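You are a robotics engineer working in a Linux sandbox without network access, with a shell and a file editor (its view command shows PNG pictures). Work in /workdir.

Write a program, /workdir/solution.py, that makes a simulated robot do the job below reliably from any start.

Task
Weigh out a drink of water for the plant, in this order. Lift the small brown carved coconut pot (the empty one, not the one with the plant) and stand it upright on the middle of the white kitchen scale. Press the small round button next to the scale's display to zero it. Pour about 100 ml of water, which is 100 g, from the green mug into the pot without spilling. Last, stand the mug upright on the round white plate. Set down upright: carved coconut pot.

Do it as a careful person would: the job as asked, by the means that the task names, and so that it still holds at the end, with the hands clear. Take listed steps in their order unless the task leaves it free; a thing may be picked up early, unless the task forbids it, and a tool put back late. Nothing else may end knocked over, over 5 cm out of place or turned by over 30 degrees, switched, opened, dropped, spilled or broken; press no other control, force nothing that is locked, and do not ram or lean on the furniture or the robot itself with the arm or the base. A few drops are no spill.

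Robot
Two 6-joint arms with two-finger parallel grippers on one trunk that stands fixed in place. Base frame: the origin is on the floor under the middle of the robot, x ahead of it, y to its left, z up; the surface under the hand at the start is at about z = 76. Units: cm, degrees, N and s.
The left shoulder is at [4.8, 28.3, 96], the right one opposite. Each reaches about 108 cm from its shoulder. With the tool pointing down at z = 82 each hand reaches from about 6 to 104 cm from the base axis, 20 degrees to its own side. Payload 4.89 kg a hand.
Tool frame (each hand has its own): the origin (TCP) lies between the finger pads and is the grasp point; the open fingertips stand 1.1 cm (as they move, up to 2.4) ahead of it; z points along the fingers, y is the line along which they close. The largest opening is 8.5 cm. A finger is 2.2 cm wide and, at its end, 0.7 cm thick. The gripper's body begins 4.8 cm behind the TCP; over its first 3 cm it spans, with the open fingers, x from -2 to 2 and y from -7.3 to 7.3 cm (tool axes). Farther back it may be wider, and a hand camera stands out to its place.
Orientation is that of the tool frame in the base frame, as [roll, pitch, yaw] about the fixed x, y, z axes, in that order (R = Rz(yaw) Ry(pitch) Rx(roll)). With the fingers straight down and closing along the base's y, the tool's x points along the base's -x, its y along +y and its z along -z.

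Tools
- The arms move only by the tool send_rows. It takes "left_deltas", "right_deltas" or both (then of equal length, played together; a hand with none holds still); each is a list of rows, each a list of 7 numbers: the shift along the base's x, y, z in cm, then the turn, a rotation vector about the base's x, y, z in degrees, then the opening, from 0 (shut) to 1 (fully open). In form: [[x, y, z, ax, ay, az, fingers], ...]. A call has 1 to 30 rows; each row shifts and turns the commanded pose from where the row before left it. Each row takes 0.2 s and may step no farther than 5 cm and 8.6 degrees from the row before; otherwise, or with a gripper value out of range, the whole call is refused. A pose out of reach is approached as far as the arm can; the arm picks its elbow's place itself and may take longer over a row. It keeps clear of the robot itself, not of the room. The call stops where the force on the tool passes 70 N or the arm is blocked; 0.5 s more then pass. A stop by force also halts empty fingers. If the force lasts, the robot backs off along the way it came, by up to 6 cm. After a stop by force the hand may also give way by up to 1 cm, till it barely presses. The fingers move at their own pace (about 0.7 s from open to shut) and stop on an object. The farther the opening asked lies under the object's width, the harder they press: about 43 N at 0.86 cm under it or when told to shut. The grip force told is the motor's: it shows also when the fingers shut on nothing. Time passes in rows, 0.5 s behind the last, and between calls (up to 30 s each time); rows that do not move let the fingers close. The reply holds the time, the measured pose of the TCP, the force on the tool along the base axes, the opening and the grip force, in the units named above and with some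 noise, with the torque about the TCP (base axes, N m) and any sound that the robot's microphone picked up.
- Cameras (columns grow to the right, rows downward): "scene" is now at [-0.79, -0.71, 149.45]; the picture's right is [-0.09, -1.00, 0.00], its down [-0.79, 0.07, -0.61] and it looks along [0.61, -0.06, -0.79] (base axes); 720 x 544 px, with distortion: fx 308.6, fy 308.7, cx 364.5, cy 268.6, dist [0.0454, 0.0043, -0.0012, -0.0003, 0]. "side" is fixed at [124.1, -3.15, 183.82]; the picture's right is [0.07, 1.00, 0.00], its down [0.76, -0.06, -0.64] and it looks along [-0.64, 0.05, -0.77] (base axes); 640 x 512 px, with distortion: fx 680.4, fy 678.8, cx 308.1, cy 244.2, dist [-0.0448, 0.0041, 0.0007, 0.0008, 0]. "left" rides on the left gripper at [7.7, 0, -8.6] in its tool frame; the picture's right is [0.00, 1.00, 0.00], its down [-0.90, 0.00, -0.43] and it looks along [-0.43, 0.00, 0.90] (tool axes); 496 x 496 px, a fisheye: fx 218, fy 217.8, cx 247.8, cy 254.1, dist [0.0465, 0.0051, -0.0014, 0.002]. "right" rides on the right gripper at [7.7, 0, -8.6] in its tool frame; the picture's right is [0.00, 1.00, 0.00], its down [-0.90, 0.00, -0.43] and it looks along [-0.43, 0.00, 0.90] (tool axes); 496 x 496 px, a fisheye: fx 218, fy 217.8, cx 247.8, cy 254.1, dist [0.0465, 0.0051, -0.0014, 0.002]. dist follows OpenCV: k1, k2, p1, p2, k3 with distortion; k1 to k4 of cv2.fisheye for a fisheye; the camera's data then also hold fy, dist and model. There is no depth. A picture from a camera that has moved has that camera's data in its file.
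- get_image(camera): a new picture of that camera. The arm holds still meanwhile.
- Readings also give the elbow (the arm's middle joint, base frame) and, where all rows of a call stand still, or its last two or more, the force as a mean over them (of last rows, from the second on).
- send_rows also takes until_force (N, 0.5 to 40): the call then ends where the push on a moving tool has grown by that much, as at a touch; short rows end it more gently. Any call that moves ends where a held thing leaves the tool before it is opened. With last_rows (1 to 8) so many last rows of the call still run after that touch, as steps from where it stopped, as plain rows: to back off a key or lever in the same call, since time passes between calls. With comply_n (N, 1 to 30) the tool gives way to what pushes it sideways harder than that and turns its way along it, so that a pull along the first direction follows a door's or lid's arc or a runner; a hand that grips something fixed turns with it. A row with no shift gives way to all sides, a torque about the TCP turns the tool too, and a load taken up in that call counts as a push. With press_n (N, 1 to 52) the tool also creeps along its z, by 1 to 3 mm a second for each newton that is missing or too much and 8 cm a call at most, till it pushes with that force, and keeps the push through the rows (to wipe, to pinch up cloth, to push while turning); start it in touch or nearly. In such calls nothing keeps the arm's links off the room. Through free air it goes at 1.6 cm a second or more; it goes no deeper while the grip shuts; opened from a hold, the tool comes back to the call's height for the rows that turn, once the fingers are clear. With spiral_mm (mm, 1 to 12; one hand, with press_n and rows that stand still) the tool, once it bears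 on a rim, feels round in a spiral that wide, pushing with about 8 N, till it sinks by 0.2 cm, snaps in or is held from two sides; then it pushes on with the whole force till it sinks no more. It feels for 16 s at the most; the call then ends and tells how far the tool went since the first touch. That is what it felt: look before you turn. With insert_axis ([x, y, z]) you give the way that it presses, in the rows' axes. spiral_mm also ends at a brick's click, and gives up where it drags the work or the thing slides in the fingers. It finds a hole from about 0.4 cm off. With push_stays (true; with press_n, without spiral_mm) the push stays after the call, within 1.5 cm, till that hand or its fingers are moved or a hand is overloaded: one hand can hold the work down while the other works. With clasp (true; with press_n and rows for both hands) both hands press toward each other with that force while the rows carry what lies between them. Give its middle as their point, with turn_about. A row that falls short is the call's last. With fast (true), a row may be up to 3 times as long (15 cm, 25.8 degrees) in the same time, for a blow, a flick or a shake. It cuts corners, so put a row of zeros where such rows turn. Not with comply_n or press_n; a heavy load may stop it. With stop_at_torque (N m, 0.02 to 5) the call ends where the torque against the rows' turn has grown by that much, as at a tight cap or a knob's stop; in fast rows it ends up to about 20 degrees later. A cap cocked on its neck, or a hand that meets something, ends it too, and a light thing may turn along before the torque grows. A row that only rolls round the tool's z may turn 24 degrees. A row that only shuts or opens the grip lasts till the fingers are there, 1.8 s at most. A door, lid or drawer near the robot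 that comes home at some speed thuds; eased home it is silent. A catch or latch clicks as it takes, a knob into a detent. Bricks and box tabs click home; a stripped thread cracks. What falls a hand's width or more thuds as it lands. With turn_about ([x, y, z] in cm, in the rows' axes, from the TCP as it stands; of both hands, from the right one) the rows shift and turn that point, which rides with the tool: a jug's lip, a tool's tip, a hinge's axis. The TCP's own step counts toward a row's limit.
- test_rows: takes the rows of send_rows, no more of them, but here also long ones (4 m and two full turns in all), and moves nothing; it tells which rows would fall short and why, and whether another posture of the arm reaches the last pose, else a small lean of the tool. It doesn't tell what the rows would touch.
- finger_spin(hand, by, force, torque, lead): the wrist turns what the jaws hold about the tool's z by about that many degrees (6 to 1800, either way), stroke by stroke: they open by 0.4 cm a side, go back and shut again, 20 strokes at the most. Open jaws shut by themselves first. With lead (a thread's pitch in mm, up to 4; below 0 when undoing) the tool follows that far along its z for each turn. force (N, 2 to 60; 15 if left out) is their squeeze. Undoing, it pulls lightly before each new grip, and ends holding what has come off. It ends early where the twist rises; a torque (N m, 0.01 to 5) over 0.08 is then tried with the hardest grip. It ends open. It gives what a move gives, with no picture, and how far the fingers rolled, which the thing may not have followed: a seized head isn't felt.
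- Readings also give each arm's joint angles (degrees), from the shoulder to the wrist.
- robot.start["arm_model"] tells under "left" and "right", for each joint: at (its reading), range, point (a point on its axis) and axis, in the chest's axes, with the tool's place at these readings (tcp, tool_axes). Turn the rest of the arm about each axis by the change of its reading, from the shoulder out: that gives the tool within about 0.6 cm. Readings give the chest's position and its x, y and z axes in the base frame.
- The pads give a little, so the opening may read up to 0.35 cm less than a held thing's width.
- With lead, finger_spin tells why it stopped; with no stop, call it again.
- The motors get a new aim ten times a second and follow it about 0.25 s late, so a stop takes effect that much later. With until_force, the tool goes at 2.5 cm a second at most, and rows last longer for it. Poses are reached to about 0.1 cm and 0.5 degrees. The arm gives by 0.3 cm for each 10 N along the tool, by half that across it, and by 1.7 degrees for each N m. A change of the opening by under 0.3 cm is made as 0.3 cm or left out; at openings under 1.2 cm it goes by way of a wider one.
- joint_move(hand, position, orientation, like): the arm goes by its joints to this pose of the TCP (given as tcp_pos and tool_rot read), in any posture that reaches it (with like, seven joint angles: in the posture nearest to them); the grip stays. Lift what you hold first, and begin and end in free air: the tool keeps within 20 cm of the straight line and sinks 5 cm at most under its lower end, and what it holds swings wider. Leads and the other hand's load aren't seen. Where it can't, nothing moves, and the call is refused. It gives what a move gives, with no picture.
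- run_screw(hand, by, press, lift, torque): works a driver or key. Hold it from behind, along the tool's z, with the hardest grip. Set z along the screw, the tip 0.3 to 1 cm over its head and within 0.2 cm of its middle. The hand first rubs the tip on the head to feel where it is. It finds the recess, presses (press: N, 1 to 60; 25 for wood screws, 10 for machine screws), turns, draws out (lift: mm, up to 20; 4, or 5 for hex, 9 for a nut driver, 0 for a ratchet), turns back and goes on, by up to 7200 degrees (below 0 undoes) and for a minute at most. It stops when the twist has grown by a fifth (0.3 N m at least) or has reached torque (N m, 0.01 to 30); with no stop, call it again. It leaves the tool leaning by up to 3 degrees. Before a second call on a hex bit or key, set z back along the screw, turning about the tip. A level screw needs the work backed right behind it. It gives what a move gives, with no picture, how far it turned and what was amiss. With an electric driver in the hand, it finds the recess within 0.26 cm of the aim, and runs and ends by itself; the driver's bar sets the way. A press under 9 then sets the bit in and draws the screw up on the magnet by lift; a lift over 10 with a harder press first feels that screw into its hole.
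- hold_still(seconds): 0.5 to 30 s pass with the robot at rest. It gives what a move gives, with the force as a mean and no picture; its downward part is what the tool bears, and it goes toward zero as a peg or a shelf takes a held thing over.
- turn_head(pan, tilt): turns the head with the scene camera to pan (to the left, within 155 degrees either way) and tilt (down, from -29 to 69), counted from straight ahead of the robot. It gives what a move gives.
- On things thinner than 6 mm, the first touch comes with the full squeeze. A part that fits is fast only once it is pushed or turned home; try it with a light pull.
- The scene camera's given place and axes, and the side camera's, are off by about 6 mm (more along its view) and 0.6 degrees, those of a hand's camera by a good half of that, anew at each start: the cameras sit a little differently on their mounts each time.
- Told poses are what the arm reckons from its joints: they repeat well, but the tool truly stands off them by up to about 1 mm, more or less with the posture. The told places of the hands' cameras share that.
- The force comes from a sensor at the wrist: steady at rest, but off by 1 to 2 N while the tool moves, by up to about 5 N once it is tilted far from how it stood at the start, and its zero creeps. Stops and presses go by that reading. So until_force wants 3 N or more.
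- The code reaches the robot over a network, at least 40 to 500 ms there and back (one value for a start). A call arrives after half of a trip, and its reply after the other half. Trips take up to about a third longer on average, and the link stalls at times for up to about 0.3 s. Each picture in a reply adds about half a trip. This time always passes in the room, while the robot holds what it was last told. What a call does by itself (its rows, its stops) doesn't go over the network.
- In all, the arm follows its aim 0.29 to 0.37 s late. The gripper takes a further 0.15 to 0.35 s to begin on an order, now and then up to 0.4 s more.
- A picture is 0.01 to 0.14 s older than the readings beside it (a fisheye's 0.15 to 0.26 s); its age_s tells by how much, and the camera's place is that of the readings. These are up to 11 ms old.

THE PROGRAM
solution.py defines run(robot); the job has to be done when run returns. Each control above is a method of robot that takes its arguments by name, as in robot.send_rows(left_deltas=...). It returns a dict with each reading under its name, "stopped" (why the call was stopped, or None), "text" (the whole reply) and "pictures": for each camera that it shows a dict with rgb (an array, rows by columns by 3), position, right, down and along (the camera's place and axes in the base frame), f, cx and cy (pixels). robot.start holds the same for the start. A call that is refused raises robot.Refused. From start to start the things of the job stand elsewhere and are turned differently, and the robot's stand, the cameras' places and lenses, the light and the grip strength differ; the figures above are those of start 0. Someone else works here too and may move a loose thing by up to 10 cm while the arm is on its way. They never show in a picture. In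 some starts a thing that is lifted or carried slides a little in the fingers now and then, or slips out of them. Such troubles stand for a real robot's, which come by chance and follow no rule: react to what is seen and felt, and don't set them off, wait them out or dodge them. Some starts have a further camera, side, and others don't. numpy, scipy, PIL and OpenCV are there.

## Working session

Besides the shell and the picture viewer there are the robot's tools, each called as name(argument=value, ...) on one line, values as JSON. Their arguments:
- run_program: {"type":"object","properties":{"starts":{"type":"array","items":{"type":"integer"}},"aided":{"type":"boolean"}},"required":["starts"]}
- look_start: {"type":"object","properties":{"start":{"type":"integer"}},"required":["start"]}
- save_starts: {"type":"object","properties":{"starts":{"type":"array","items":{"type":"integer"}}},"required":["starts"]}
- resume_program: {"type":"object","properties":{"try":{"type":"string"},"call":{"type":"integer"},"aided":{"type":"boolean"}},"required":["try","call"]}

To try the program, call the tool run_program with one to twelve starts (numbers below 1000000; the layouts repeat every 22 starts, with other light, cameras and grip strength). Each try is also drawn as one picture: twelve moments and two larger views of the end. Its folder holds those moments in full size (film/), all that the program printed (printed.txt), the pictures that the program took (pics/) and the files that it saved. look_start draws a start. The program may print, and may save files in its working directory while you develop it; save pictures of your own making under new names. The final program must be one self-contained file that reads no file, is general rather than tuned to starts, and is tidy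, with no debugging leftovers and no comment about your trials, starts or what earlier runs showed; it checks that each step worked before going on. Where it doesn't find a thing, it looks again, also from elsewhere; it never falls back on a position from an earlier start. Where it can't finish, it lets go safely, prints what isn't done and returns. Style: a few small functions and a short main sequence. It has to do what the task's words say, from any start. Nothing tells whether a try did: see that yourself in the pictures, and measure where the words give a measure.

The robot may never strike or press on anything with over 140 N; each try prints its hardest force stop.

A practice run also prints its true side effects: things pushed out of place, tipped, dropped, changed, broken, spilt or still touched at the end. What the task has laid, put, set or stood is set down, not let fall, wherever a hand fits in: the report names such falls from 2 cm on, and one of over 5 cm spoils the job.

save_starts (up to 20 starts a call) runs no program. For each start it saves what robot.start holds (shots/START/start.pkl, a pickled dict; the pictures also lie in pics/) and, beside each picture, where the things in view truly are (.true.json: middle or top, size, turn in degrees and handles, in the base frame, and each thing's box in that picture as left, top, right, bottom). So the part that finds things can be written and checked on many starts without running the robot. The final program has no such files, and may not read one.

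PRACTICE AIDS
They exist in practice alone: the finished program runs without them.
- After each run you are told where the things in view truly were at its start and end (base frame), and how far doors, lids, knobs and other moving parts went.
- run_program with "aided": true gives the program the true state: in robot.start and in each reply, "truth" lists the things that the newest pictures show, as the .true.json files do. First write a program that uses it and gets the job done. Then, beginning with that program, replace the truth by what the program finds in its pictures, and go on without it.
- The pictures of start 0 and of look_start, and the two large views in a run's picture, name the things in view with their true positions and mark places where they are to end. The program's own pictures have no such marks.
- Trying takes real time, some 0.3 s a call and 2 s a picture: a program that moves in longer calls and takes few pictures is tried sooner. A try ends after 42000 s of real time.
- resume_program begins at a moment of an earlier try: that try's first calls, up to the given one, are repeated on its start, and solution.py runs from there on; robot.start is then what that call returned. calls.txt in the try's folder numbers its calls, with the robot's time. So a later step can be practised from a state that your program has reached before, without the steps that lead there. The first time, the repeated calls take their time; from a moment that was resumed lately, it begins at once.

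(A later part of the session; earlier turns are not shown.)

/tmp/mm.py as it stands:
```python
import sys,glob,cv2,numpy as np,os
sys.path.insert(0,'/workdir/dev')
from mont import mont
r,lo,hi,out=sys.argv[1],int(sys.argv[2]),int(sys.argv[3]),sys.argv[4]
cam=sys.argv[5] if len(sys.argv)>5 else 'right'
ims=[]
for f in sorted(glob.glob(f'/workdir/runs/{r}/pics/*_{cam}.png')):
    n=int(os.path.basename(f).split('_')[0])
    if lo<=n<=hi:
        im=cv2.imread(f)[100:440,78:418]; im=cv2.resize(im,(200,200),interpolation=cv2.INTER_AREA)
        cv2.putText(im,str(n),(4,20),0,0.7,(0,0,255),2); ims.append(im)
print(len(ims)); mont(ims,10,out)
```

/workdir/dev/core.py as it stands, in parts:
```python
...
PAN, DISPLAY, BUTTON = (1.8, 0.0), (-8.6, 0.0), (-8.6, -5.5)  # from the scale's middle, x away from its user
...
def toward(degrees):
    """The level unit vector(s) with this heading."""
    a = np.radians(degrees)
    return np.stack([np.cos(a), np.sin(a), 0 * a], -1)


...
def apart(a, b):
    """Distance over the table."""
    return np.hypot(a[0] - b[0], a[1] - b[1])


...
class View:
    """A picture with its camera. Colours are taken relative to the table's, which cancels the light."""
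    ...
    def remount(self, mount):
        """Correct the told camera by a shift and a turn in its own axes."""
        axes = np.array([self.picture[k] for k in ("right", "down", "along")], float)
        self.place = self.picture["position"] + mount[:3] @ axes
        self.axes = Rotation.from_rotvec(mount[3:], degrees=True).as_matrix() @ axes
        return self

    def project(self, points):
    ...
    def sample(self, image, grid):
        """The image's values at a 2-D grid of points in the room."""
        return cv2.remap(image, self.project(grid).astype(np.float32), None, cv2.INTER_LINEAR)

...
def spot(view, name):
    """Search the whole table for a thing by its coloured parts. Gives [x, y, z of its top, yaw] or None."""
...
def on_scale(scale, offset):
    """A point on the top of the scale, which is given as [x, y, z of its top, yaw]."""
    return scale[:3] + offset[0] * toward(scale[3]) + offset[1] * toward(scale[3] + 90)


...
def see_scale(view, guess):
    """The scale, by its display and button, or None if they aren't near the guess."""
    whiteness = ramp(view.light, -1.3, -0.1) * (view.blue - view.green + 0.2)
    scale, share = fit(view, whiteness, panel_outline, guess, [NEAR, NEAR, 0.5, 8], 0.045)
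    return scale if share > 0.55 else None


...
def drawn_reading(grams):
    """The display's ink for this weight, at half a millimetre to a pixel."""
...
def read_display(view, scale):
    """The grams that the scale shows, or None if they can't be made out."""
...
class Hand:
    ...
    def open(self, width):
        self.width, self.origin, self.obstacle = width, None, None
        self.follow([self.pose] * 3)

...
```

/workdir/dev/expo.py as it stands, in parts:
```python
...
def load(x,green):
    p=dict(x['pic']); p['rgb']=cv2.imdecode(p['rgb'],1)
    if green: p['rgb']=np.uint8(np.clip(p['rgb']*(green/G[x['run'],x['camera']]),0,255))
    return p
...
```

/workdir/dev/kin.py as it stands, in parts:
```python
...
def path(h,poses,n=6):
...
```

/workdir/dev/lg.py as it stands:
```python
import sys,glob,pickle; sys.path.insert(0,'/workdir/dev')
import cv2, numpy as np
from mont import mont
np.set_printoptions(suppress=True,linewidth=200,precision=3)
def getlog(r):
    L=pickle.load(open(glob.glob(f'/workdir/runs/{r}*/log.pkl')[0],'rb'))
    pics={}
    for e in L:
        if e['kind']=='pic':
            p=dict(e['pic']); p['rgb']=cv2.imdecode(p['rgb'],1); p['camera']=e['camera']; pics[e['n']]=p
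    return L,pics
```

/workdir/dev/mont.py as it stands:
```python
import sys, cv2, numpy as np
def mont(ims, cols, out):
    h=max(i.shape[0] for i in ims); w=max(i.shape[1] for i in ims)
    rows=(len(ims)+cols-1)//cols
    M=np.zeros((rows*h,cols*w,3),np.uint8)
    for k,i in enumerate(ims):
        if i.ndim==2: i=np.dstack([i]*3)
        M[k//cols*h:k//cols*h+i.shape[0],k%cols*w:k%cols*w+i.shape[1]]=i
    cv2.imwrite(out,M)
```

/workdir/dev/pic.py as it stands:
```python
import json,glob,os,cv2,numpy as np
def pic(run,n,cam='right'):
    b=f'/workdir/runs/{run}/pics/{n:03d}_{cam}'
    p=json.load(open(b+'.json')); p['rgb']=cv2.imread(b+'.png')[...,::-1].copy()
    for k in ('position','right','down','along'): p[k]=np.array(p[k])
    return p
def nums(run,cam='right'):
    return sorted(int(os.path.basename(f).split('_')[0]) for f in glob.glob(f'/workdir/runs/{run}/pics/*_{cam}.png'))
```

run_program(starts=[169,170,171,172,173,174,175,176,177,178])

```text
start 169: the program ran to its end; ended at 384 s after 206 calls; force stops 0; side effects: none; picture: runs/045_start169/film.png
truly, at the start (base frame, cm): carved coconut bowl middle [63.8, 15.2, 82.3], turned -180.0 degrees; kitchen scale pan top [66.8, -10.0, 77.8], turned -90.0 degrees; kitchen scale tare button middle [56.4, -15.5, 77.9], slid to -0.0 (shut 0.0, open 0.2); mug middle [42.4, 0.4, 80.3], turned -55.0 degrees; dessert plate middle [47.4, -37.5, 77.0], turned 19.0 degrees; jade plant middle [61.0, 27.5, 85.4], turned -180.0 degrees; kitchen scale middle [65.0, -10.0, 76.9], turned -90.0 degrees
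truly, at the end (base frame, cm): carved coconut bowl middle [66.9, -10.0, 83.7], turned -174.0 degrees; kitchen scale pan top [66.8, -10.0, 77.8], turned -90.0 degrees; kitchen scale tare button middle [56.4, -15.5, 77.9], slid to -0.0 (shut 0.0, open 0.2); mug middle [47.3, -38.9, 81.1], turned -97.0 degrees; dessert plate middle [47.4, -37.5, 77.0], turned 19.0 degrees; jade plant middle [61.0, 27.5, 85.4], turned 180.0 degrees
truly, parts that move: kitchen scale tare button slides from 0 (shut) to 2 (open) mm: -0 at the start, -0 to 1.5 on the way, -0 at the end
Done: the pot holds 102 g of water.

start 170: the program ran to its end; ended at 369 s after 224 calls; force stops 0; side effects: none; picture: runs/045_start170/film.png
truly, at the start (base frame, cm): carved coconut bowl middle [63.8, 10.2, 82.3], turned -180.0 degrees; kitchen scale pan top [66.8, -15.0, 77.8], turned -90.0 degrees; kitchen scale tare button middle [56.4, -20.5, 77.9], slid to -0.0 (shut 0.0, open 0.2); mug middle [31.9, -3.3, 80.3], turned -149.0 degrees; dessert plate middle [56.7, -37.7, 77.0], turned 136.0 degrees; jade plant middle [61.0, 22.5, 85.4], turned -180.0 degrees
truly, at the end (base frame, cm): carved coconut bowl middle [66.8, -14.6, 83.7], turned -169.0 degrees; kitchen scale pan top [66.8, -15.0, 77.8], turned -90.0 degrees; kitchen scale tare button middle [56.4, -20.5, 77.9], slid to -0.0 (shut 0.0, open 0.2); mug middle [56.6, -39.2, 81.1], turned -96.0 degrees; dessert plate middle [56.7, -37.7, 77.0], turned 136.0 degrees; jade plant middle [61.0, 22.5, 85.4], turned 180.0 degrees
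truly, parts that move: kitchen scale tare button slides from 0 (shut) to 2 (open) mm: -0 at the start, -0 to 1 on the way, -0 at the end
Done: the pot holds 102 g of water.

start 171: the program ran to its end; ended at 297 s after 200 calls; force stops 0; side effects: none; picture: runs/045_start171/film.png
truly, at the start (base frame, cm): carved coconut bowl middle [63.8, 10.2, 82.3], turned 180.0 degrees; kitchen scale pan top [66.8, -15.0, 77.8], turned -90.0 degrees; kitchen scale tare button middle [56.4, -20.5, 77.9], slid to -0.0 (shut 0.0, open 0.2); mug middle [35.4, -8.7, 80.3], turned 3.0 degrees; dessert plate middle [35.0, -30.7, 77.0], turned -137.0 degrees; jade plant middle [61.0, 22.5, 85.4], turned 180.0 degrees
truly, at the end (base frame, cm): carved coconut bowl middle [67.1, -15.0, 83.7], turned -163.0 degrees; kitchen scale pan top [66.8, -15.0, 77.8], turned -90.0 degrees; kitchen scale tare button middle [56.4, -20.5, 77.9], slid to -0.0 (shut 0.0, open 0.2); mug middle [35.8, -31.8, 81.1], turned -55.0 degrees; dessert plate middle [35.0, -30.7, 77.0], turned -137.0 degrees; jade plant middle [61.0, 22.5, 85.4], turned 180.0 degrees
truly, parts that move: kitchen scale tare button slides from 0 (shut) to 2 (open) mm: -0 at the start, -0 to 1.4 on the way, -0 at the end
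Done: the pot holds 93 g of water.

start 172: the program ran to its end; ended at 296 s after 203 calls; force stops 0; side effects: none; picture: runs/045_start172/film.png
truly, at the start (base frame, cm): carved coconut bowl middle [63.8, 10.2, 82.3], turned 180.0 degrees; kitchen scale pan top [66.8, -15.0, 77.8], turned -90.0 degrees; kitchen scale tare button middle [56.4, -20.5, 77.9], slid to -0.0 (shut 0.0, open 0.2); mug middle [30.9, 0.4, 80.3], turned -18.0 degrees; dessert plate middle [33.4, -15.9, 77.0], turned 94.0 degrees; jade plant middle [61.0, 22.5, 85.4], turned 180.0 degrees; glass table mat middle [70.0, 17.3, 76.2], turned 180.0 degrees; lighter middle [73.6, 18.5, 76.9], turned -138.0 degrees; kitchen scale middle [65.0, -15.0, 76.9], turned -90.0 degrees
truly, at the end (base frame, cm): carved coconut bowl middle [67.1, -15.2, 83.7], turned 170.0 degrees; kitchen scale pan top [66.8, -15.0, 77.8], turned -90.0 degrees; kitchen scale tare button middle [56.4, -20.5, 77.9], slid to -0.0 (shut 0.0, open 0.2); mug middle [33.8, -17.4, 81.1], turned -78.0 degrees; dessert plate middle [33.4, -15.9, 77.0], turned 94.0 degrees; jade plant middle [61.0, 22.5, 85.4], turned 180.0 degrees
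truly, parts that move: kitchen scale tare button slides from 0 (shut) to 2 (open) mm: -0 at the start, -0 to 1 on the way, -0 at the end
Done: the pot holds 102 g of water.

start 173: the program ran to its end; ended at 306 s after 209 calls; force stops 0; side effects: none; picture: runs/045_start173/film.png
truly, at the start (base frame, cm): carved coconut bowl middle [63.8, 20.2, 82.3], turned 180.0 degrees; kitchen scale pan top [66.8, -5.0, 77.8], turned -90.0 degrees; kitchen scale tare button middle [56.4, -10.5, 77.9], slid to -0.0 (shut 0.0, open 0.2); mug middle [46.4, 9.0, 80.3], turned 91.0 degrees; dessert plate middle [41.2, -6.8, 77.0], turned 178.0 degrees; jade plant middle [61.0, 32.5, 85.4], turned 180.0 degrees; kitchen scale middle [65.0, -5.0, 76.9], turned -90.0 degrees
truly, at the end (base frame, cm): carved coconut bowl middle [67.1, -5.0, 83.7], turned -171.0 degrees; kitchen scale pan top [66.8, -5.0, 77.8], turned -90.0 degrees; kitchen scale tare button middle [56.4, -10.5, 77.9], slid to -0.0 (shut 0.0, open 0.2); mug middle [42.7, -7.2, 81.1], turned -22.0 degrees; dessert plate middle [41.2, -6.8, 77.0], turned 178.0 degrees; jade plant middle [61.0, 32.5, 85.4], turned 180.0 degrees
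truly, parts that move: kitchen scale tare button slides from 0 (shut) to 2 (open) mm: -0 at the start, -0 to 1.4 on the way, -0 at the end
Done: the pot holds 105 g of water.

start 174: the program ran to its end; ended at 374 s after 201 calls; force stops 0; side effects: none; picture: runs/045_start174/film.png
truly, at the start (base frame, cm): carved coconut bowl middle [63.8, 20.2, 82.3], turned -180.0 degrees; kitchen scale pan top [66.8, -5.0, 77.8], turned -90.0 degrees; kitchen scale tare button middle [56.4, -10.5, 77.9], slid to -0.0 (shut 0.0, open 0.2); mug middle [45.4, 4.5, 80.3], turned -169.0 degrees; dessert plate middle [36.2, -15.5, 77.0], turned 55.0 degrees; jade plant middle [61.0, 32.5, 85.4], turned -180.0 degrees; glass table mat middle [70.0, 27.3, 76.2], turned -180.0 degrees; lighter middle [73.6, 28.5, 76.9], turned -138.0 degrees
truly, at the end (base frame, cm): carved coconut bowl middle [66.9, -4.4, 83.7], turned -175.0 degrees; kitchen scale pan top [66.8, -5.0, 77.8], turned -90.0 degrees; kitchen scale tare button middle [56.4, -10.5, 77.9], slid to -0.0 (shut 0.0, open 0.2); mug middle [37.5, -16.1, 81.1], turned -24.0 degrees; dessert plate middle [36.2, -15.5, 77.0], turned 55.0 degrees; jade plant middle [61.0, 32.5, 85.4], turned -180.0 degrees
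truly, parts that move: kitchen scale tare button slides from 0 (shut) to 2 (open) mm: -0 at the start, -0 to 1.2 on the way, -0 at the end
Done: the pot holds 100 g of water.

start 175: the program ran to its end; ended at 331 s after 206 calls; force stops 0; side effects: none; picture: runs/045_start175/film.png
truly, at the start (base frame, cm): carved coconut bowl middle [63.8, 10.2, 82.3], turned 180.0 degrees; kitchen scale pan top [66.8, -15.0, 77.8], turned -90.0 degrees; kitchen scale tare button middle [56.4, -20.5, 77.9], slid to -0.0 (shut 0.0, open 0.2); mug middle [38.1, 1.8, 80.3], turned -118.0 degrees; dessert plate middle [58.4, -39.2, 77.0], turned 62.0 degrees; jade plant middle [61.0, 22.5, 85.4], turned 180.0 degrees; glass table mat middle [70.0, 17.3, 76.2], turned 180.0 degrees; lighter middle [73.6, 18.5, 76.9], turned -138.0 degrees
truly, at the end (base frame, cm): carved coconut bowl middle [67.0, -14.8, 83.7], turned -176.0 degrees; kitchen scale pan top [66.8, -15.0, 77.8], turned -90.0 degrees; kitchen scale tare button middle [56.4, -20.5, 77.9], slid to -0.0 (shut 0.0, open 0.2); mug middle [58.2, -40.6, 81.1], turned -97.0 degrees; dessert plate middle [58.4, -39.2, 77.0], turned 62.0 degrees; jade plant middle [61.0, 22.5, 85.4], turned 180.0 degrees
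truly, parts that move: kitchen scale tare button slides from 0 (shut) to 2 (open) mm: -0 at the start, -0 to 1.5 on the way, -0 at the end
Done: the pot holds 103 g of water.

start 176: the program ran to its end; ended at 429 s after 244 calls; force stops 0; side effects: none; picture: runs/045_start176/film.png
truly, at the start (base frame, cm): carved coconut bowl middle [63.8, 15.2, 82.3], turned 180.0 degrees; kitchen scale pan top [66.8, -10.0, 77.8], turned -90.0 degrees; kitchen scale tare button middle [56.4, -15.5, 77.9], slid to -0.0 (shut 0.0, open 0.2); mug middle [47.9, 7.9, 80.3], turned 69.0 degrees; dessert plate middle [36.0, -12.2, 77.0], turned 26.0 degrees; jade plant middle [61.0, 27.5, 85.4], turned 180.0 degrees
truly, at the end (base frame, cm): carved coconut bowl middle [67.1, -9.7, 83.7], turned -179.0 degrees; kitchen scale pan top [66.8, -10.0, 77.8], turned -90.0 degrees; kitchen scale tare button middle [56.4, -15.5, 77.9], slid to -0.0 (shut 0.0, open 0.2); mug middle [37.4, -12.7, 81.1], turned -24.0 degrees; dessert plate middle [36.0, -12.2, 77.0], turned 26.0 degrees; jade plant middle [61.0, 27.5, 85.4], turned 180.0 degrees
truly, parts that move: kitchen scale tare button slides from 0 (shut) to 2 (open) mm: -0 at the start, -0 to 1.5 on the way, -0 at the end
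Done: the pot holds 101 g of water.

start 177: the program ran to its end; ended at 308 s after 201 calls; force stops 0; side effects: none; picture: runs/045_start177/film.png
truly, at the start (base frame, cm): carved coconut bowl middle [63.8, 15.2, 82.3], turned -180.0 degrees; kitchen scale pan top [66.8, -10.0, 77.8], turned -90.0 degrees; kitchen scale tare button middle [56.4, -15.5, 77.9], slid to -0.0 (shut 0.0, open 0.2); mug middle [48.8, 7.3, 80.3], turned 78.0 degrees; dessert plate middle [38.8, -12.6, 77.0], turned -131.0 degrees; jade plant middle [61.0, 27.5, 85.4], turned -180.0 degrees; kitchen scale middle [65.0, -10.0, 76.9], turned -90.0 degrees
truly, at the end (base frame, cm): carved coconut bowl middle [67.0, -9.8, 83.7], turned -166.0 degrees; kitchen scale pan top [66.8, -10.0, 77.8], turned -90.0 degrees; kitchen scale tare button middle [56.4, -15.5, 77.9], slid to -0.0 (shut 0.0, open 0.2); mug middle [40.1, -13.2, 81.1], turned -24.0 degrees; dessert plate middle [38.8, -12.6, 77.0], turned -131.0 degrees; jade plant middle [61.0, 27.5, 85.4], turned 180.0 degrees
truly, parts that move: kitchen scale tare button slides from 0 (shut) to 2 (open) mm: -0 at the start, -0 to 1.1 on the way, -0 at the end
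Done: the pot holds 101 g of water.

start 178: the program ran to its end; ended at 297 s after 210 calls; force stops 0; side effects: none; picture: runs/045_start178/film.png
truly, at the start (base frame, cm): carved coconut bowl middle [58.8, 20.2, 82.3], turned -180.0 degrees; kitchen scale pan top [61.8, -5.0, 77.8], turned -90.0 degrees; kitchen scale tare button middle [51.4, -10.5, 77.9], slid to -0.0 (shut 0.0, open 0.2); mug middle [33.2, 11.4, 80.3], turned 4.0 degrees; dessert plate middle [41.6, -25.7, 77.0], turned -180.0 degrees; jade plant middle [56.0, 32.5, 85.4], turned -180.0 degrees; glass table mat middle [65.0, 27.3, 76.2], turned -180.0 degrees; lighter middle [68.6, 28.5, 76.9], turned -138.0 degrees
truly, at the end (base frame, cm): carved coconut bowl middle [62.2, -5.3, 83.7], turned 176.0 degrees; kitchen scale pan top [61.8, -5.0, 77.8], turned -90.0 degrees; kitchen scale tare button middle [51.4, -10.5, 77.9], slid to -0.0 (shut 0.0, open 0.2); mug middle [42.2, -26.8, 81.1], turned -61.0 degrees; dessert plate middle [41.6, -25.7, 77.0], turned -180.0 degrees; jade plant middle [56.0, 32.5, 85.4], turned -180.0 degrees
truly, parts that move: kitchen scale tare button slides from 0 (shut) to 2 (open) mm: -0 at the start, -0 to 1.3 on the way, -0 at the end
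Done: the pot holds 99 g of water.
```

```bash
cd /workdir; cmp solution.py runs/045_start178/solution.py && echo "solution.py is the tested file"; python3 - <<'E'
import sys,glob,cv2,os,numpy as np
sys.path.insert(0,'dev')
from mont import mont
top,bot=[],[]
for s in range(169,179):
    fs=sorted(glob.glob(f'runs/045_start{s}/pics/*_right.png'))
    a=cv2.rotate(cv2.imread(fs[-1])[60:300,128:368],cv2.ROTATE_180); b=cv2.imread(fs[-2])[110:350,128:368]
    a=cv2.resize(a,(360,360),interpolation=cv2.INTER_CUBIC); b=cv2.resize(b,(360,360),interpolation=cv2.INTER_CUBIC)
    for im in (a,b): cv2.putText(im,str(s),(4,24),0,0.8,(0,0,255),2)
    top.append(a); bot.append(b)
mont(top+bot,5,'/tmp/end.png')
E
for s in 170 176 178; do echo == $s; ls runs/045_start$s/pics | grep png | sed 's/.png//' | tr '\n' ' '; echo; done
```

```text
solution.py is the tested file
== 170
000_left 000_right 000_scene 000_side 003_scene 008_right 012_right 016_right 020_right 023_right 031_scene 036_left 040_left 044_left 048_left 051_left 059_scene 061_scene 063_scene 065_scene 071_left 075_left 078_left 086_left 092_left 102_right 107_right 112_right 115_right 125_right 127_scene 132_right 136_right 140_right 146_right 154_right 157_right 164_right 167_right 171_right 173_right 176_right 178_right 183_right 185_right 188_right 191_right 194_right 197_right 199_right 204_right 206_right 209_right 212_right 214_right 218_right 220_right 224_right 226_right 230_right 234_right 237_right 240_right 243_right 248_right 256_right 
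== 176
000_left 000_right 000_scene 000_side 003_scene 007_right 011_right 014_right 019_right 022_right 030_scene 035_left 039_left 043_left 047_left 050_left 059_scene 061_scene 063_scene 065_scene 071_left 075_left 078_left 087_left 093_left 103_right 110_right 116_right 119_right 129_right 131_scene 136_right 140_right 144_right 151_right 158_right 161_right 176_right 178_scene 183_right 186_right 191_right 196_right 203_right 206_right 212_right 215_right 218_right 220_right 224_right 226_right 230_right 232_right 236_right 239_right 241_right 244_right 246_right 251_right 253_right 256_right 260_right 264_right 267_right 272_right 280_right 
== 178
000_left 000_right 000_scene 000_side 003_scene 008_right 011_right 015_right 019_right 022_right 030_scene 035_left 039_left 042_left 046_left 049_left 057_scene 059_scene 061_scene 063_scene 069_left 073_left 076_left 080_left 089_left 095_left 105_right 110_right 116_right 119_right 129_right 131_scene 136_right 142_right 148_right 156_right 160_right 167_right 170_right 174_right 176_right 179_right 181_right 186_right 188_right 191_right 194_right 196_right 200_right 202_right 206_right 208_right 212_right 216_right 219_right 223_right 225_right 231_right 239_right 
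```

View /tmp/end.png

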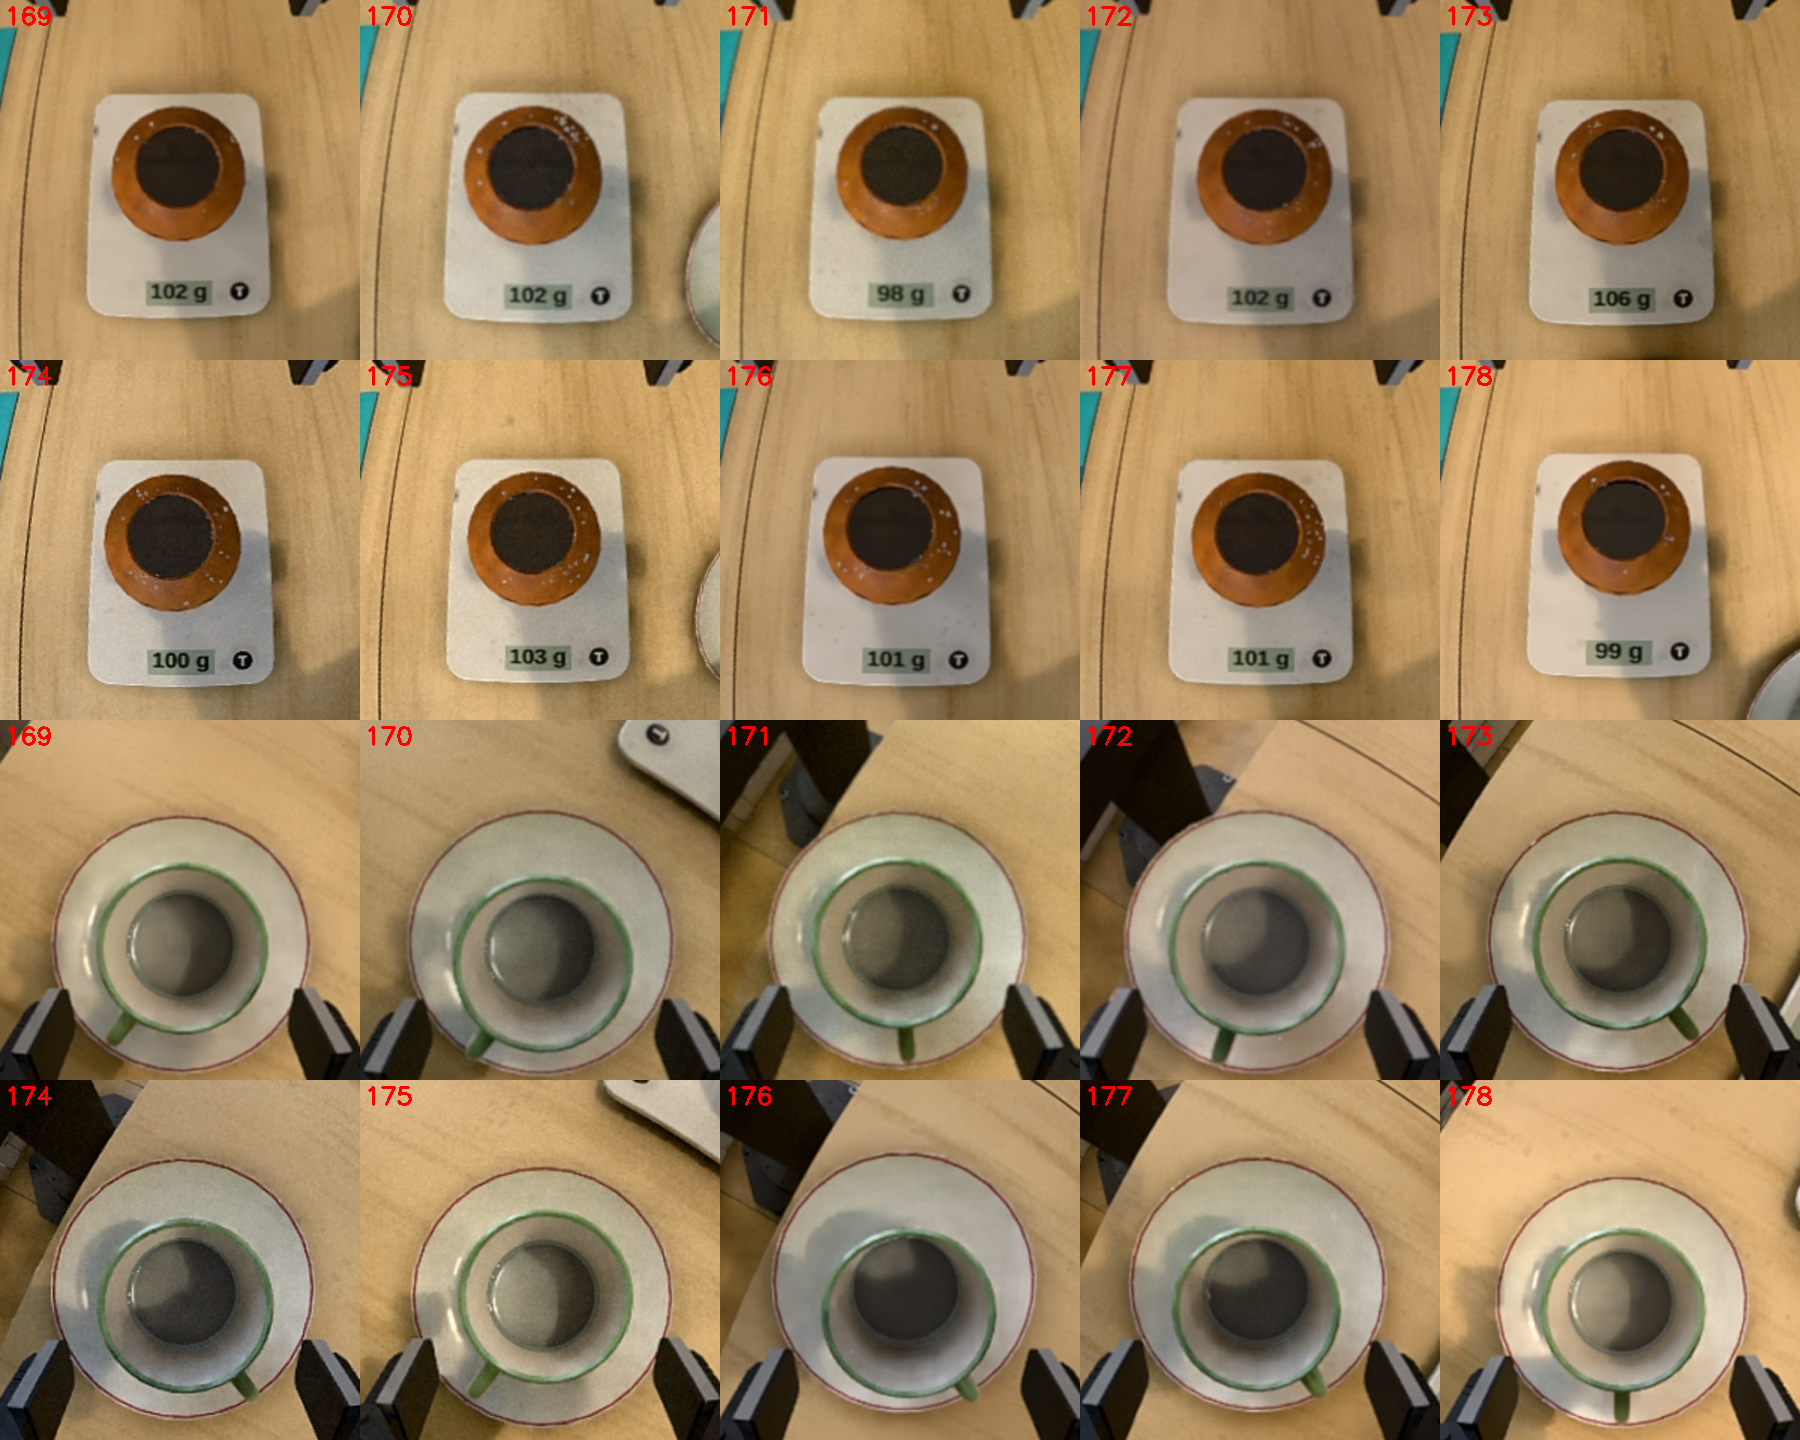

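```bash
cd /workdir; python3 - <<'E'
import sys,glob,cv2,os,numpy as np
sys.path.insert(0,'dev')
from mont import mont
ims=[]
for s in (171,173):
    fs=sorted(glob.glob(f'runs/045_start{s}/pics/*_right.png'))
    for f in fs[-16:-4]:
        a=cv2.rotate(cv2.imread(f)[130:240,140:230],cv2.ROTATE_90_COUNTERCLOCKWISE); a=cv2.resize(a,(300,245),interpolation=cv2.INTER_CUBIC)
        cv2.putText(a,f'{s}/{os.path.basename(f)[:3]}',(4,20),0,0.6,(0,0,255),2); ims.append(a)
mont(ims,6,'/tmp/d.png')
E
python3 /tmp/mm.py 045_start176 150 215 /tmp/x176.png; python3 /tmp/mm.py 045_start170 154 232 /tmp/x170.png; python3 -c "
import cv2,numpy as np
cv2.imwrite('/tmp/xx.png',np.vstack([cv2.imread('/tmp/x176.png'),cv2.imread('/tmp/x170.png')]))"
```

```text
12
25
```

View /tmp/d.png

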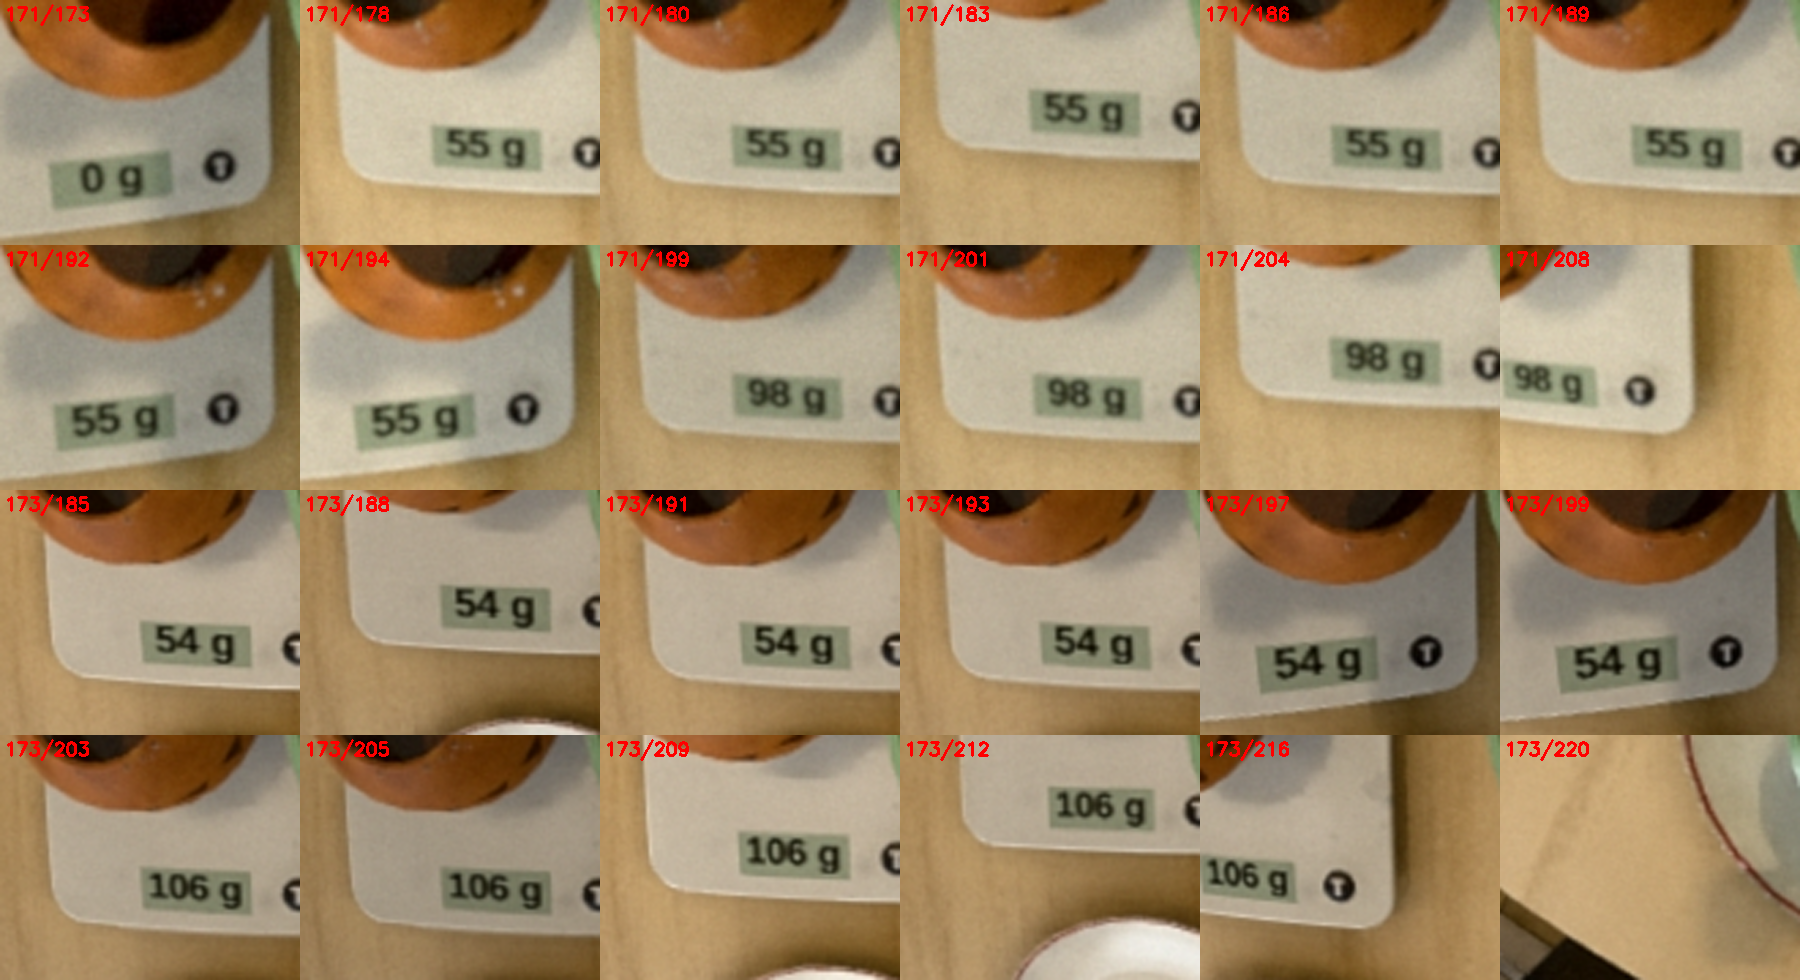

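View /tmp/xx.png

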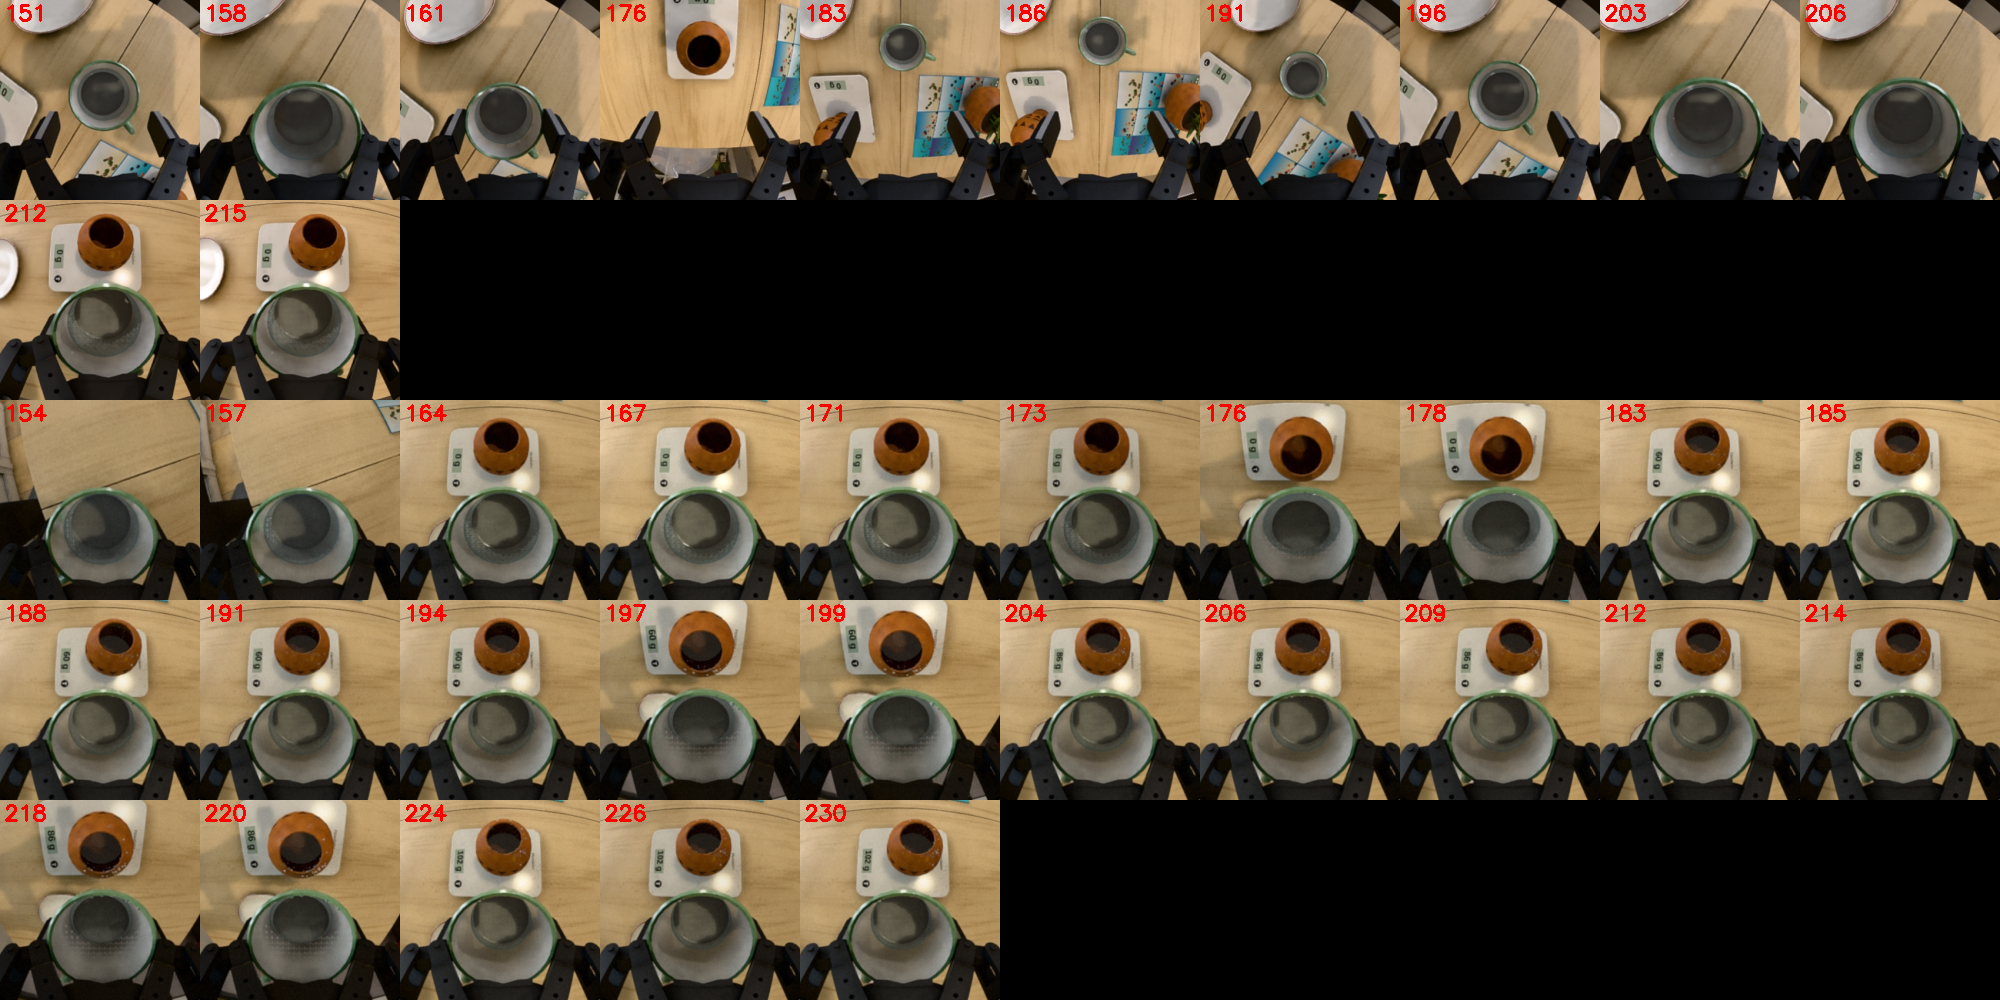

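```bash
cd /workdir/dev; cat > mkdisp.py <<'E'
import sys,glob,os,pickle,numpy as np,cv2
from multiprocessing import Pool
from lg import getlog
from pic import pic,nums
from core import *
def crop(view,scale):
    right,down=np.meshgrid(np.arange(-3.4,3.4,0.05),np.arange(-1.7,1.7,0.05))
    grid=on_scale(scale,DISPLAY)-right[...,None]*toward(scale[3]+90)-down[...,None]*toward(scale[3])
    return view.sample(np.exp(view.light),grid)
def one(d):
    r=os.path.basename(d); out=[]
    if glob.glob(d+'/log.pkl'):
        try: L,P=getlog(r)
        except Exception: return []
        for e in L:
            if e.get('kind')=='read' and 'mount' in e and 'scale' in e and e['n'] in P:
                v=View(P[e['n']],e['mount']); out.append(dict(run=r,n=e['n'],pic=P[e['n']],mount=e['mount'],scale=e['scale'],crop=crop(v,e['scale']),read=read_display(v,e['scale'])))
    elif r[:3] in('034','040','045'):
        ns=nums(r)[1:]; sc=spot(View(pic(r,3,'scene')),'scale'); S=[]
        marks=lambda s:np.array([on_scale(s,BUTTON),on_scale(s,(DISPLAY[0],2))])
        for n in ns[:5]:
            v=View(pic(r,n)); sc=see_scale(v,sc); S.append((v,v.project(marks(sc))))
        x=least_squares(lambda t:np.r_[np.ravel([v.remount(t[:6]).project(marks(t[6:]))-a for v,a in S]),.5*t[:6]],np.r_[np.zeros(6),sc]).x
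        mount,sc=x[:6],x[6:]; got=False
        for n in ns[5:]:
            p=pic(r,n); v=View(p,mount); z=p['position'][2]
            if not got and 88<z<93 and apart(p['position'],on_scale(sc,BUTTON))<9:
                s=see_scale(v,sc)
                if s is not None: sc=s; got=True
                continue
            if got and abs(p['along'][2]+1)<0.06 and 101<z<113 and -p['down'][1]>0.9 and apart(p['position'],sc)<13:
                out.append(dict(run=r,n=n,pic=p,mount=mount,scale=sc,crop=crop(v,sc),read=read_display(v,sc)))
    return out
if __name__=='__main__':
    with Pool(os.cpu_count()) as p: D=sum(p.map(one,sorted(glob.glob('/workdir/runs/*'))),[])
    pickle.dump(D,open('/tmp/disp.pkl','wb')); print(len(D),len({d['run'] for d in D}))
    import itertools
    for r,g in itertools.groupby(D,lambda d:d['run']): print(r[:3]+r[9:],' '.join(str(d['read']) for d in g))
E
nproc; time python3 mkdisp.py
```

```text
2
697 71
01410 0 0 0 0 57 57 106 106
01411 0 0 0 0 58 58 106 106
0148 0 0 0 0 61 61 104 104
0149 0 0 0 0 67 67 100 100
01556 0 0 0 0 67 67 99 99
01558 0 0 0 0 61 61 100 100
01559 0 0 0 0 64 64 97 97
01560 0 0 0 0 58 58 100 100
01562 0 0 0 0 58 58 101 101
01563 0 0 0 0 60 60 99 99
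01564 0 0 0 0 62 62 98 98
01856 0 0 0 0 46 46 102 102
01857 0 0 0 0 62 62 98 98
01861 0 0 0 0 57 57 101 101
01865 0 0 0 0 60 60 99 99
01957 0 0 0 0 64 64 64 64 95 95
020110 0 0 0 0 63 63 100 100
020111 0 0 0 0 58 58 103 103
020112 0 0 0 0 61 61 100 100
020113 0 0 0 0 59 59 100 100
020114 0 0 0 0 65 65 100 100
020115 0 0 0 0 61 61 102 102
020116 0 0 0 0 62 62 98 98
020117 0 0 0 0 64 64 100 100
020119 0 0 0 0 65 65 99 99
020120 0 0 0 0 58 58 102 102
020121 0 0 0 0 0 0 62 62 75 75 97 97
028122 0 0 0 0 61 61 99 99
028123 0 0 0 0 64 64 100 100
028124 0 0 0 0 59 59 102 102
028125 0 0 0 0 0 0 57 57 102 102
028126 0 0 0 0 61 61 99 99
028127 0 0 0 0 6 6 89 89 98 98
028128 0 0 0 0 60 60 101 101
028129 0 0 0 0 60 60 100 100
028130 0 0 0 0 66 66 98 98
028131 0 0 0 0 57 57 101 101
028132 0 0 0 0 57 57 92 92
028133 0 0 0 0 61 61 101 101
030136 0 0 0 0 0 0 62 62 89 89 105 105
030138 0 0 0 0 63 63 97 97
030140 0 0 0 0 66 66 96 96
030145 0 0 0 0 61 61 97 97
031127 0 0 0 0 64 64 96 96
031137 0 0 0 0 58 58 103 103
031143 0 0 0 0 57 57 102 102
032118 0 0 0 0 0 0 61 61 73 73 86 86 101 101
032125 0 0 0 0 60 60 96 96
032140 0 0 0 0 62 62 101 101
034137 0 0 0 0 60 60 60 60 60 101 101 101
034146 0 0 0 0 61 61 61 61 61 99 99 99
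034158 0 0 0 0 59 59 59 59 59 99 99 99
034159 0 0 0 0 56 56 56 56 56 100 100 100
034160 0 0 0 0 63 63 63 63 63 97 97 97
034161 0 0 0 0 59 59 59 59 59 104 104 104
034162 0 0 0 0 10 10 10 10 10 11 11 11 11 11 11 11 91 91 91 91 91 92 92 92
034164 0 0 0 0 8 8 8 8 8 8 8 8 92 92 92
034165 0 0 0 0 60 60 60 60 60 99 99 99
034166 0 0 0 0 63 63 63 63 63 101 101 101
034167 0 0 0 0 59 59 59 59 59 101 101 101
040168 0 0 0 0 59 59 59 59 59 101 101 101
045169 0 0 0 0 59 59 59 59 59 102 102 102
045170 0 0 0 0 60 60 60 60 60 86 86 86 86 86 102 102 102
045171 0 0 0 0 55 55 55 55 55 93 93 93
045172 0 0 0 0 55 55 55 55 55 102 102 102
045173 0 0 0 0 54 54 54 54 54 106 106 105 105
045174 0 0 0 0 64 64 64 64 64 100 100 100
045175 0 0 0 0 59 59 59 59 59 103 103 103
045176 0 0 0 0 67 67 67 67 67 101 101 101
045177 0 0 0 0 66 66 66 66 66 101 101 101
045178 0 0 0 0 61 61 61 61 61 99 99 99
real	1m33.278s
user	2m35.702s
sys	0m4.476s
```

```bash
cd /workdir/dev; cat > t_ocr.py <<'E'
import pickle,numpy as np,cv2
from core import *
from mont import mont
D=pickle.load(open('/tmp/disp.pkl','rb'))
for d in D:
    d['true']=d['read']
    if d['run'].endswith('171') and d['read']==93: d['true']=98
    if d['run'].endswith('173') and d['read']==105: d['true']=106
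D=[d for d in D if d['true']]
def ink0(c):
    ink=cv2.morphologyEx(c,cv2.MORPH_BLACKHAT,np.ones((15,15),np.uint8))
    return ink/(0.8*cv2.blur(cv2.dilate(ink,np.ones((55,21),np.uint8)),(15,15))+0.2*ink.max()+1e-6)
def margins(inkf,T,DD=D):
    out=[]
    for d in DD:
        ink=inkf(d['crop']); s=np.array([cv2.matchTemplate(ink,t,cv2.TM_CCOEFF_NORMED).max() for t in T]); a=s[d['true']]; s[d['true']]=-1
        tens=s.copy(); tens[abs(np.arange(len(s))-d['true'])<10]=-1
        out.append((a-s.max(),a,s.argmax(),a-tens.max(),tens.argmax()))
    return np.array(out)
if __name__=='__main__':
    T=[drawn_reading(g) for g in range(250)]; M=margins(ink0,T); print(len(D),np.percentile(M[:,0],[0,1,5,25,50]),np.percentile(M[:,1],[0,5,50]),'tens',np.percentile(M[:,3],[0,1,5,25,50]))
    ims=[];seen=set()
    for i in np.argsort(M[:,0]):
        d=D[i]
        if (d['run'],d['true']) in seen: continue
        seen.add((d['run'],d['true'])); print(d['run'],d['true'],M[i].round(3))
        n=lambda x:cv2.resize(np.uint8(255*(x-x.min())/np.ptp(x)),None,fx=2,fy=2)
        t=np.zeros((68,136),np.float32); t[9:59,9:127]=T[d['true']]
        ims.append(cv2.cvtColor(np.vstack([n(d['crop']),n(ink0(d['crop'])),n(t)]),cv2.COLOR_GRAY2BGR))
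        if len(ims)==12: break
    mont(ims,6,'/tmp/o.png')
E
python3 t_ocr.py
```

```text
405 [-0.01428264 -0.00081208  0.00807414  0.01759583  0.0223372 ] [0.8732627  0.90369232 0.93888217] tens [0.00458437 0.01000775 0.01403331 0.02016908 0.02356917]
045_start171 98 [-1.40e-02  8.73e-01  9.30e+01  1.00e-02  6.30e+01]
045_start173 106 [-2.00e-03  9.09e-01  1.05e+02  2.10e-02  1.65e+02]
020_start116 98 [1.00e-03 8.89e-01 9.60e+01 2.20e-02 5.60e+01]
031_start127 96 [3.00e-03 9.14e-01 9.50e+01 2.50e-02 6.60e+01]
030_start140 96 [3.00e-03 9.15e-01 9.50e+01 2.10e-02 6.60e+01]
028_start130 98 [3.00e-03 9.26e-01 9.30e+01 1.40e-02 6.80e+01]
018_start57 98 [4.0e-03 9.2e-01 9.3e+01 2.6e-02 8.8e+01]
045_start170 86 [5.00e-03 8.94e-01 6.60e+01 5.00e-03 6.60e+01]
028_start127 98 [5.0e-03 9.4e-01 9.3e+01 2.0e-02 8.8e+01]
015_start64 98 [5.00e-03 9.28e-01 9.30e+01 2.70e-02 5.80e+01]
020_start111 58 [5.00e-03 9.08e-01 5.60e+01 2.70e-02 6.80e+01]
014_start10 106 [5.00e-03 9.33e-01 1.05e+02 1.80e-02 1.66e+02]
```

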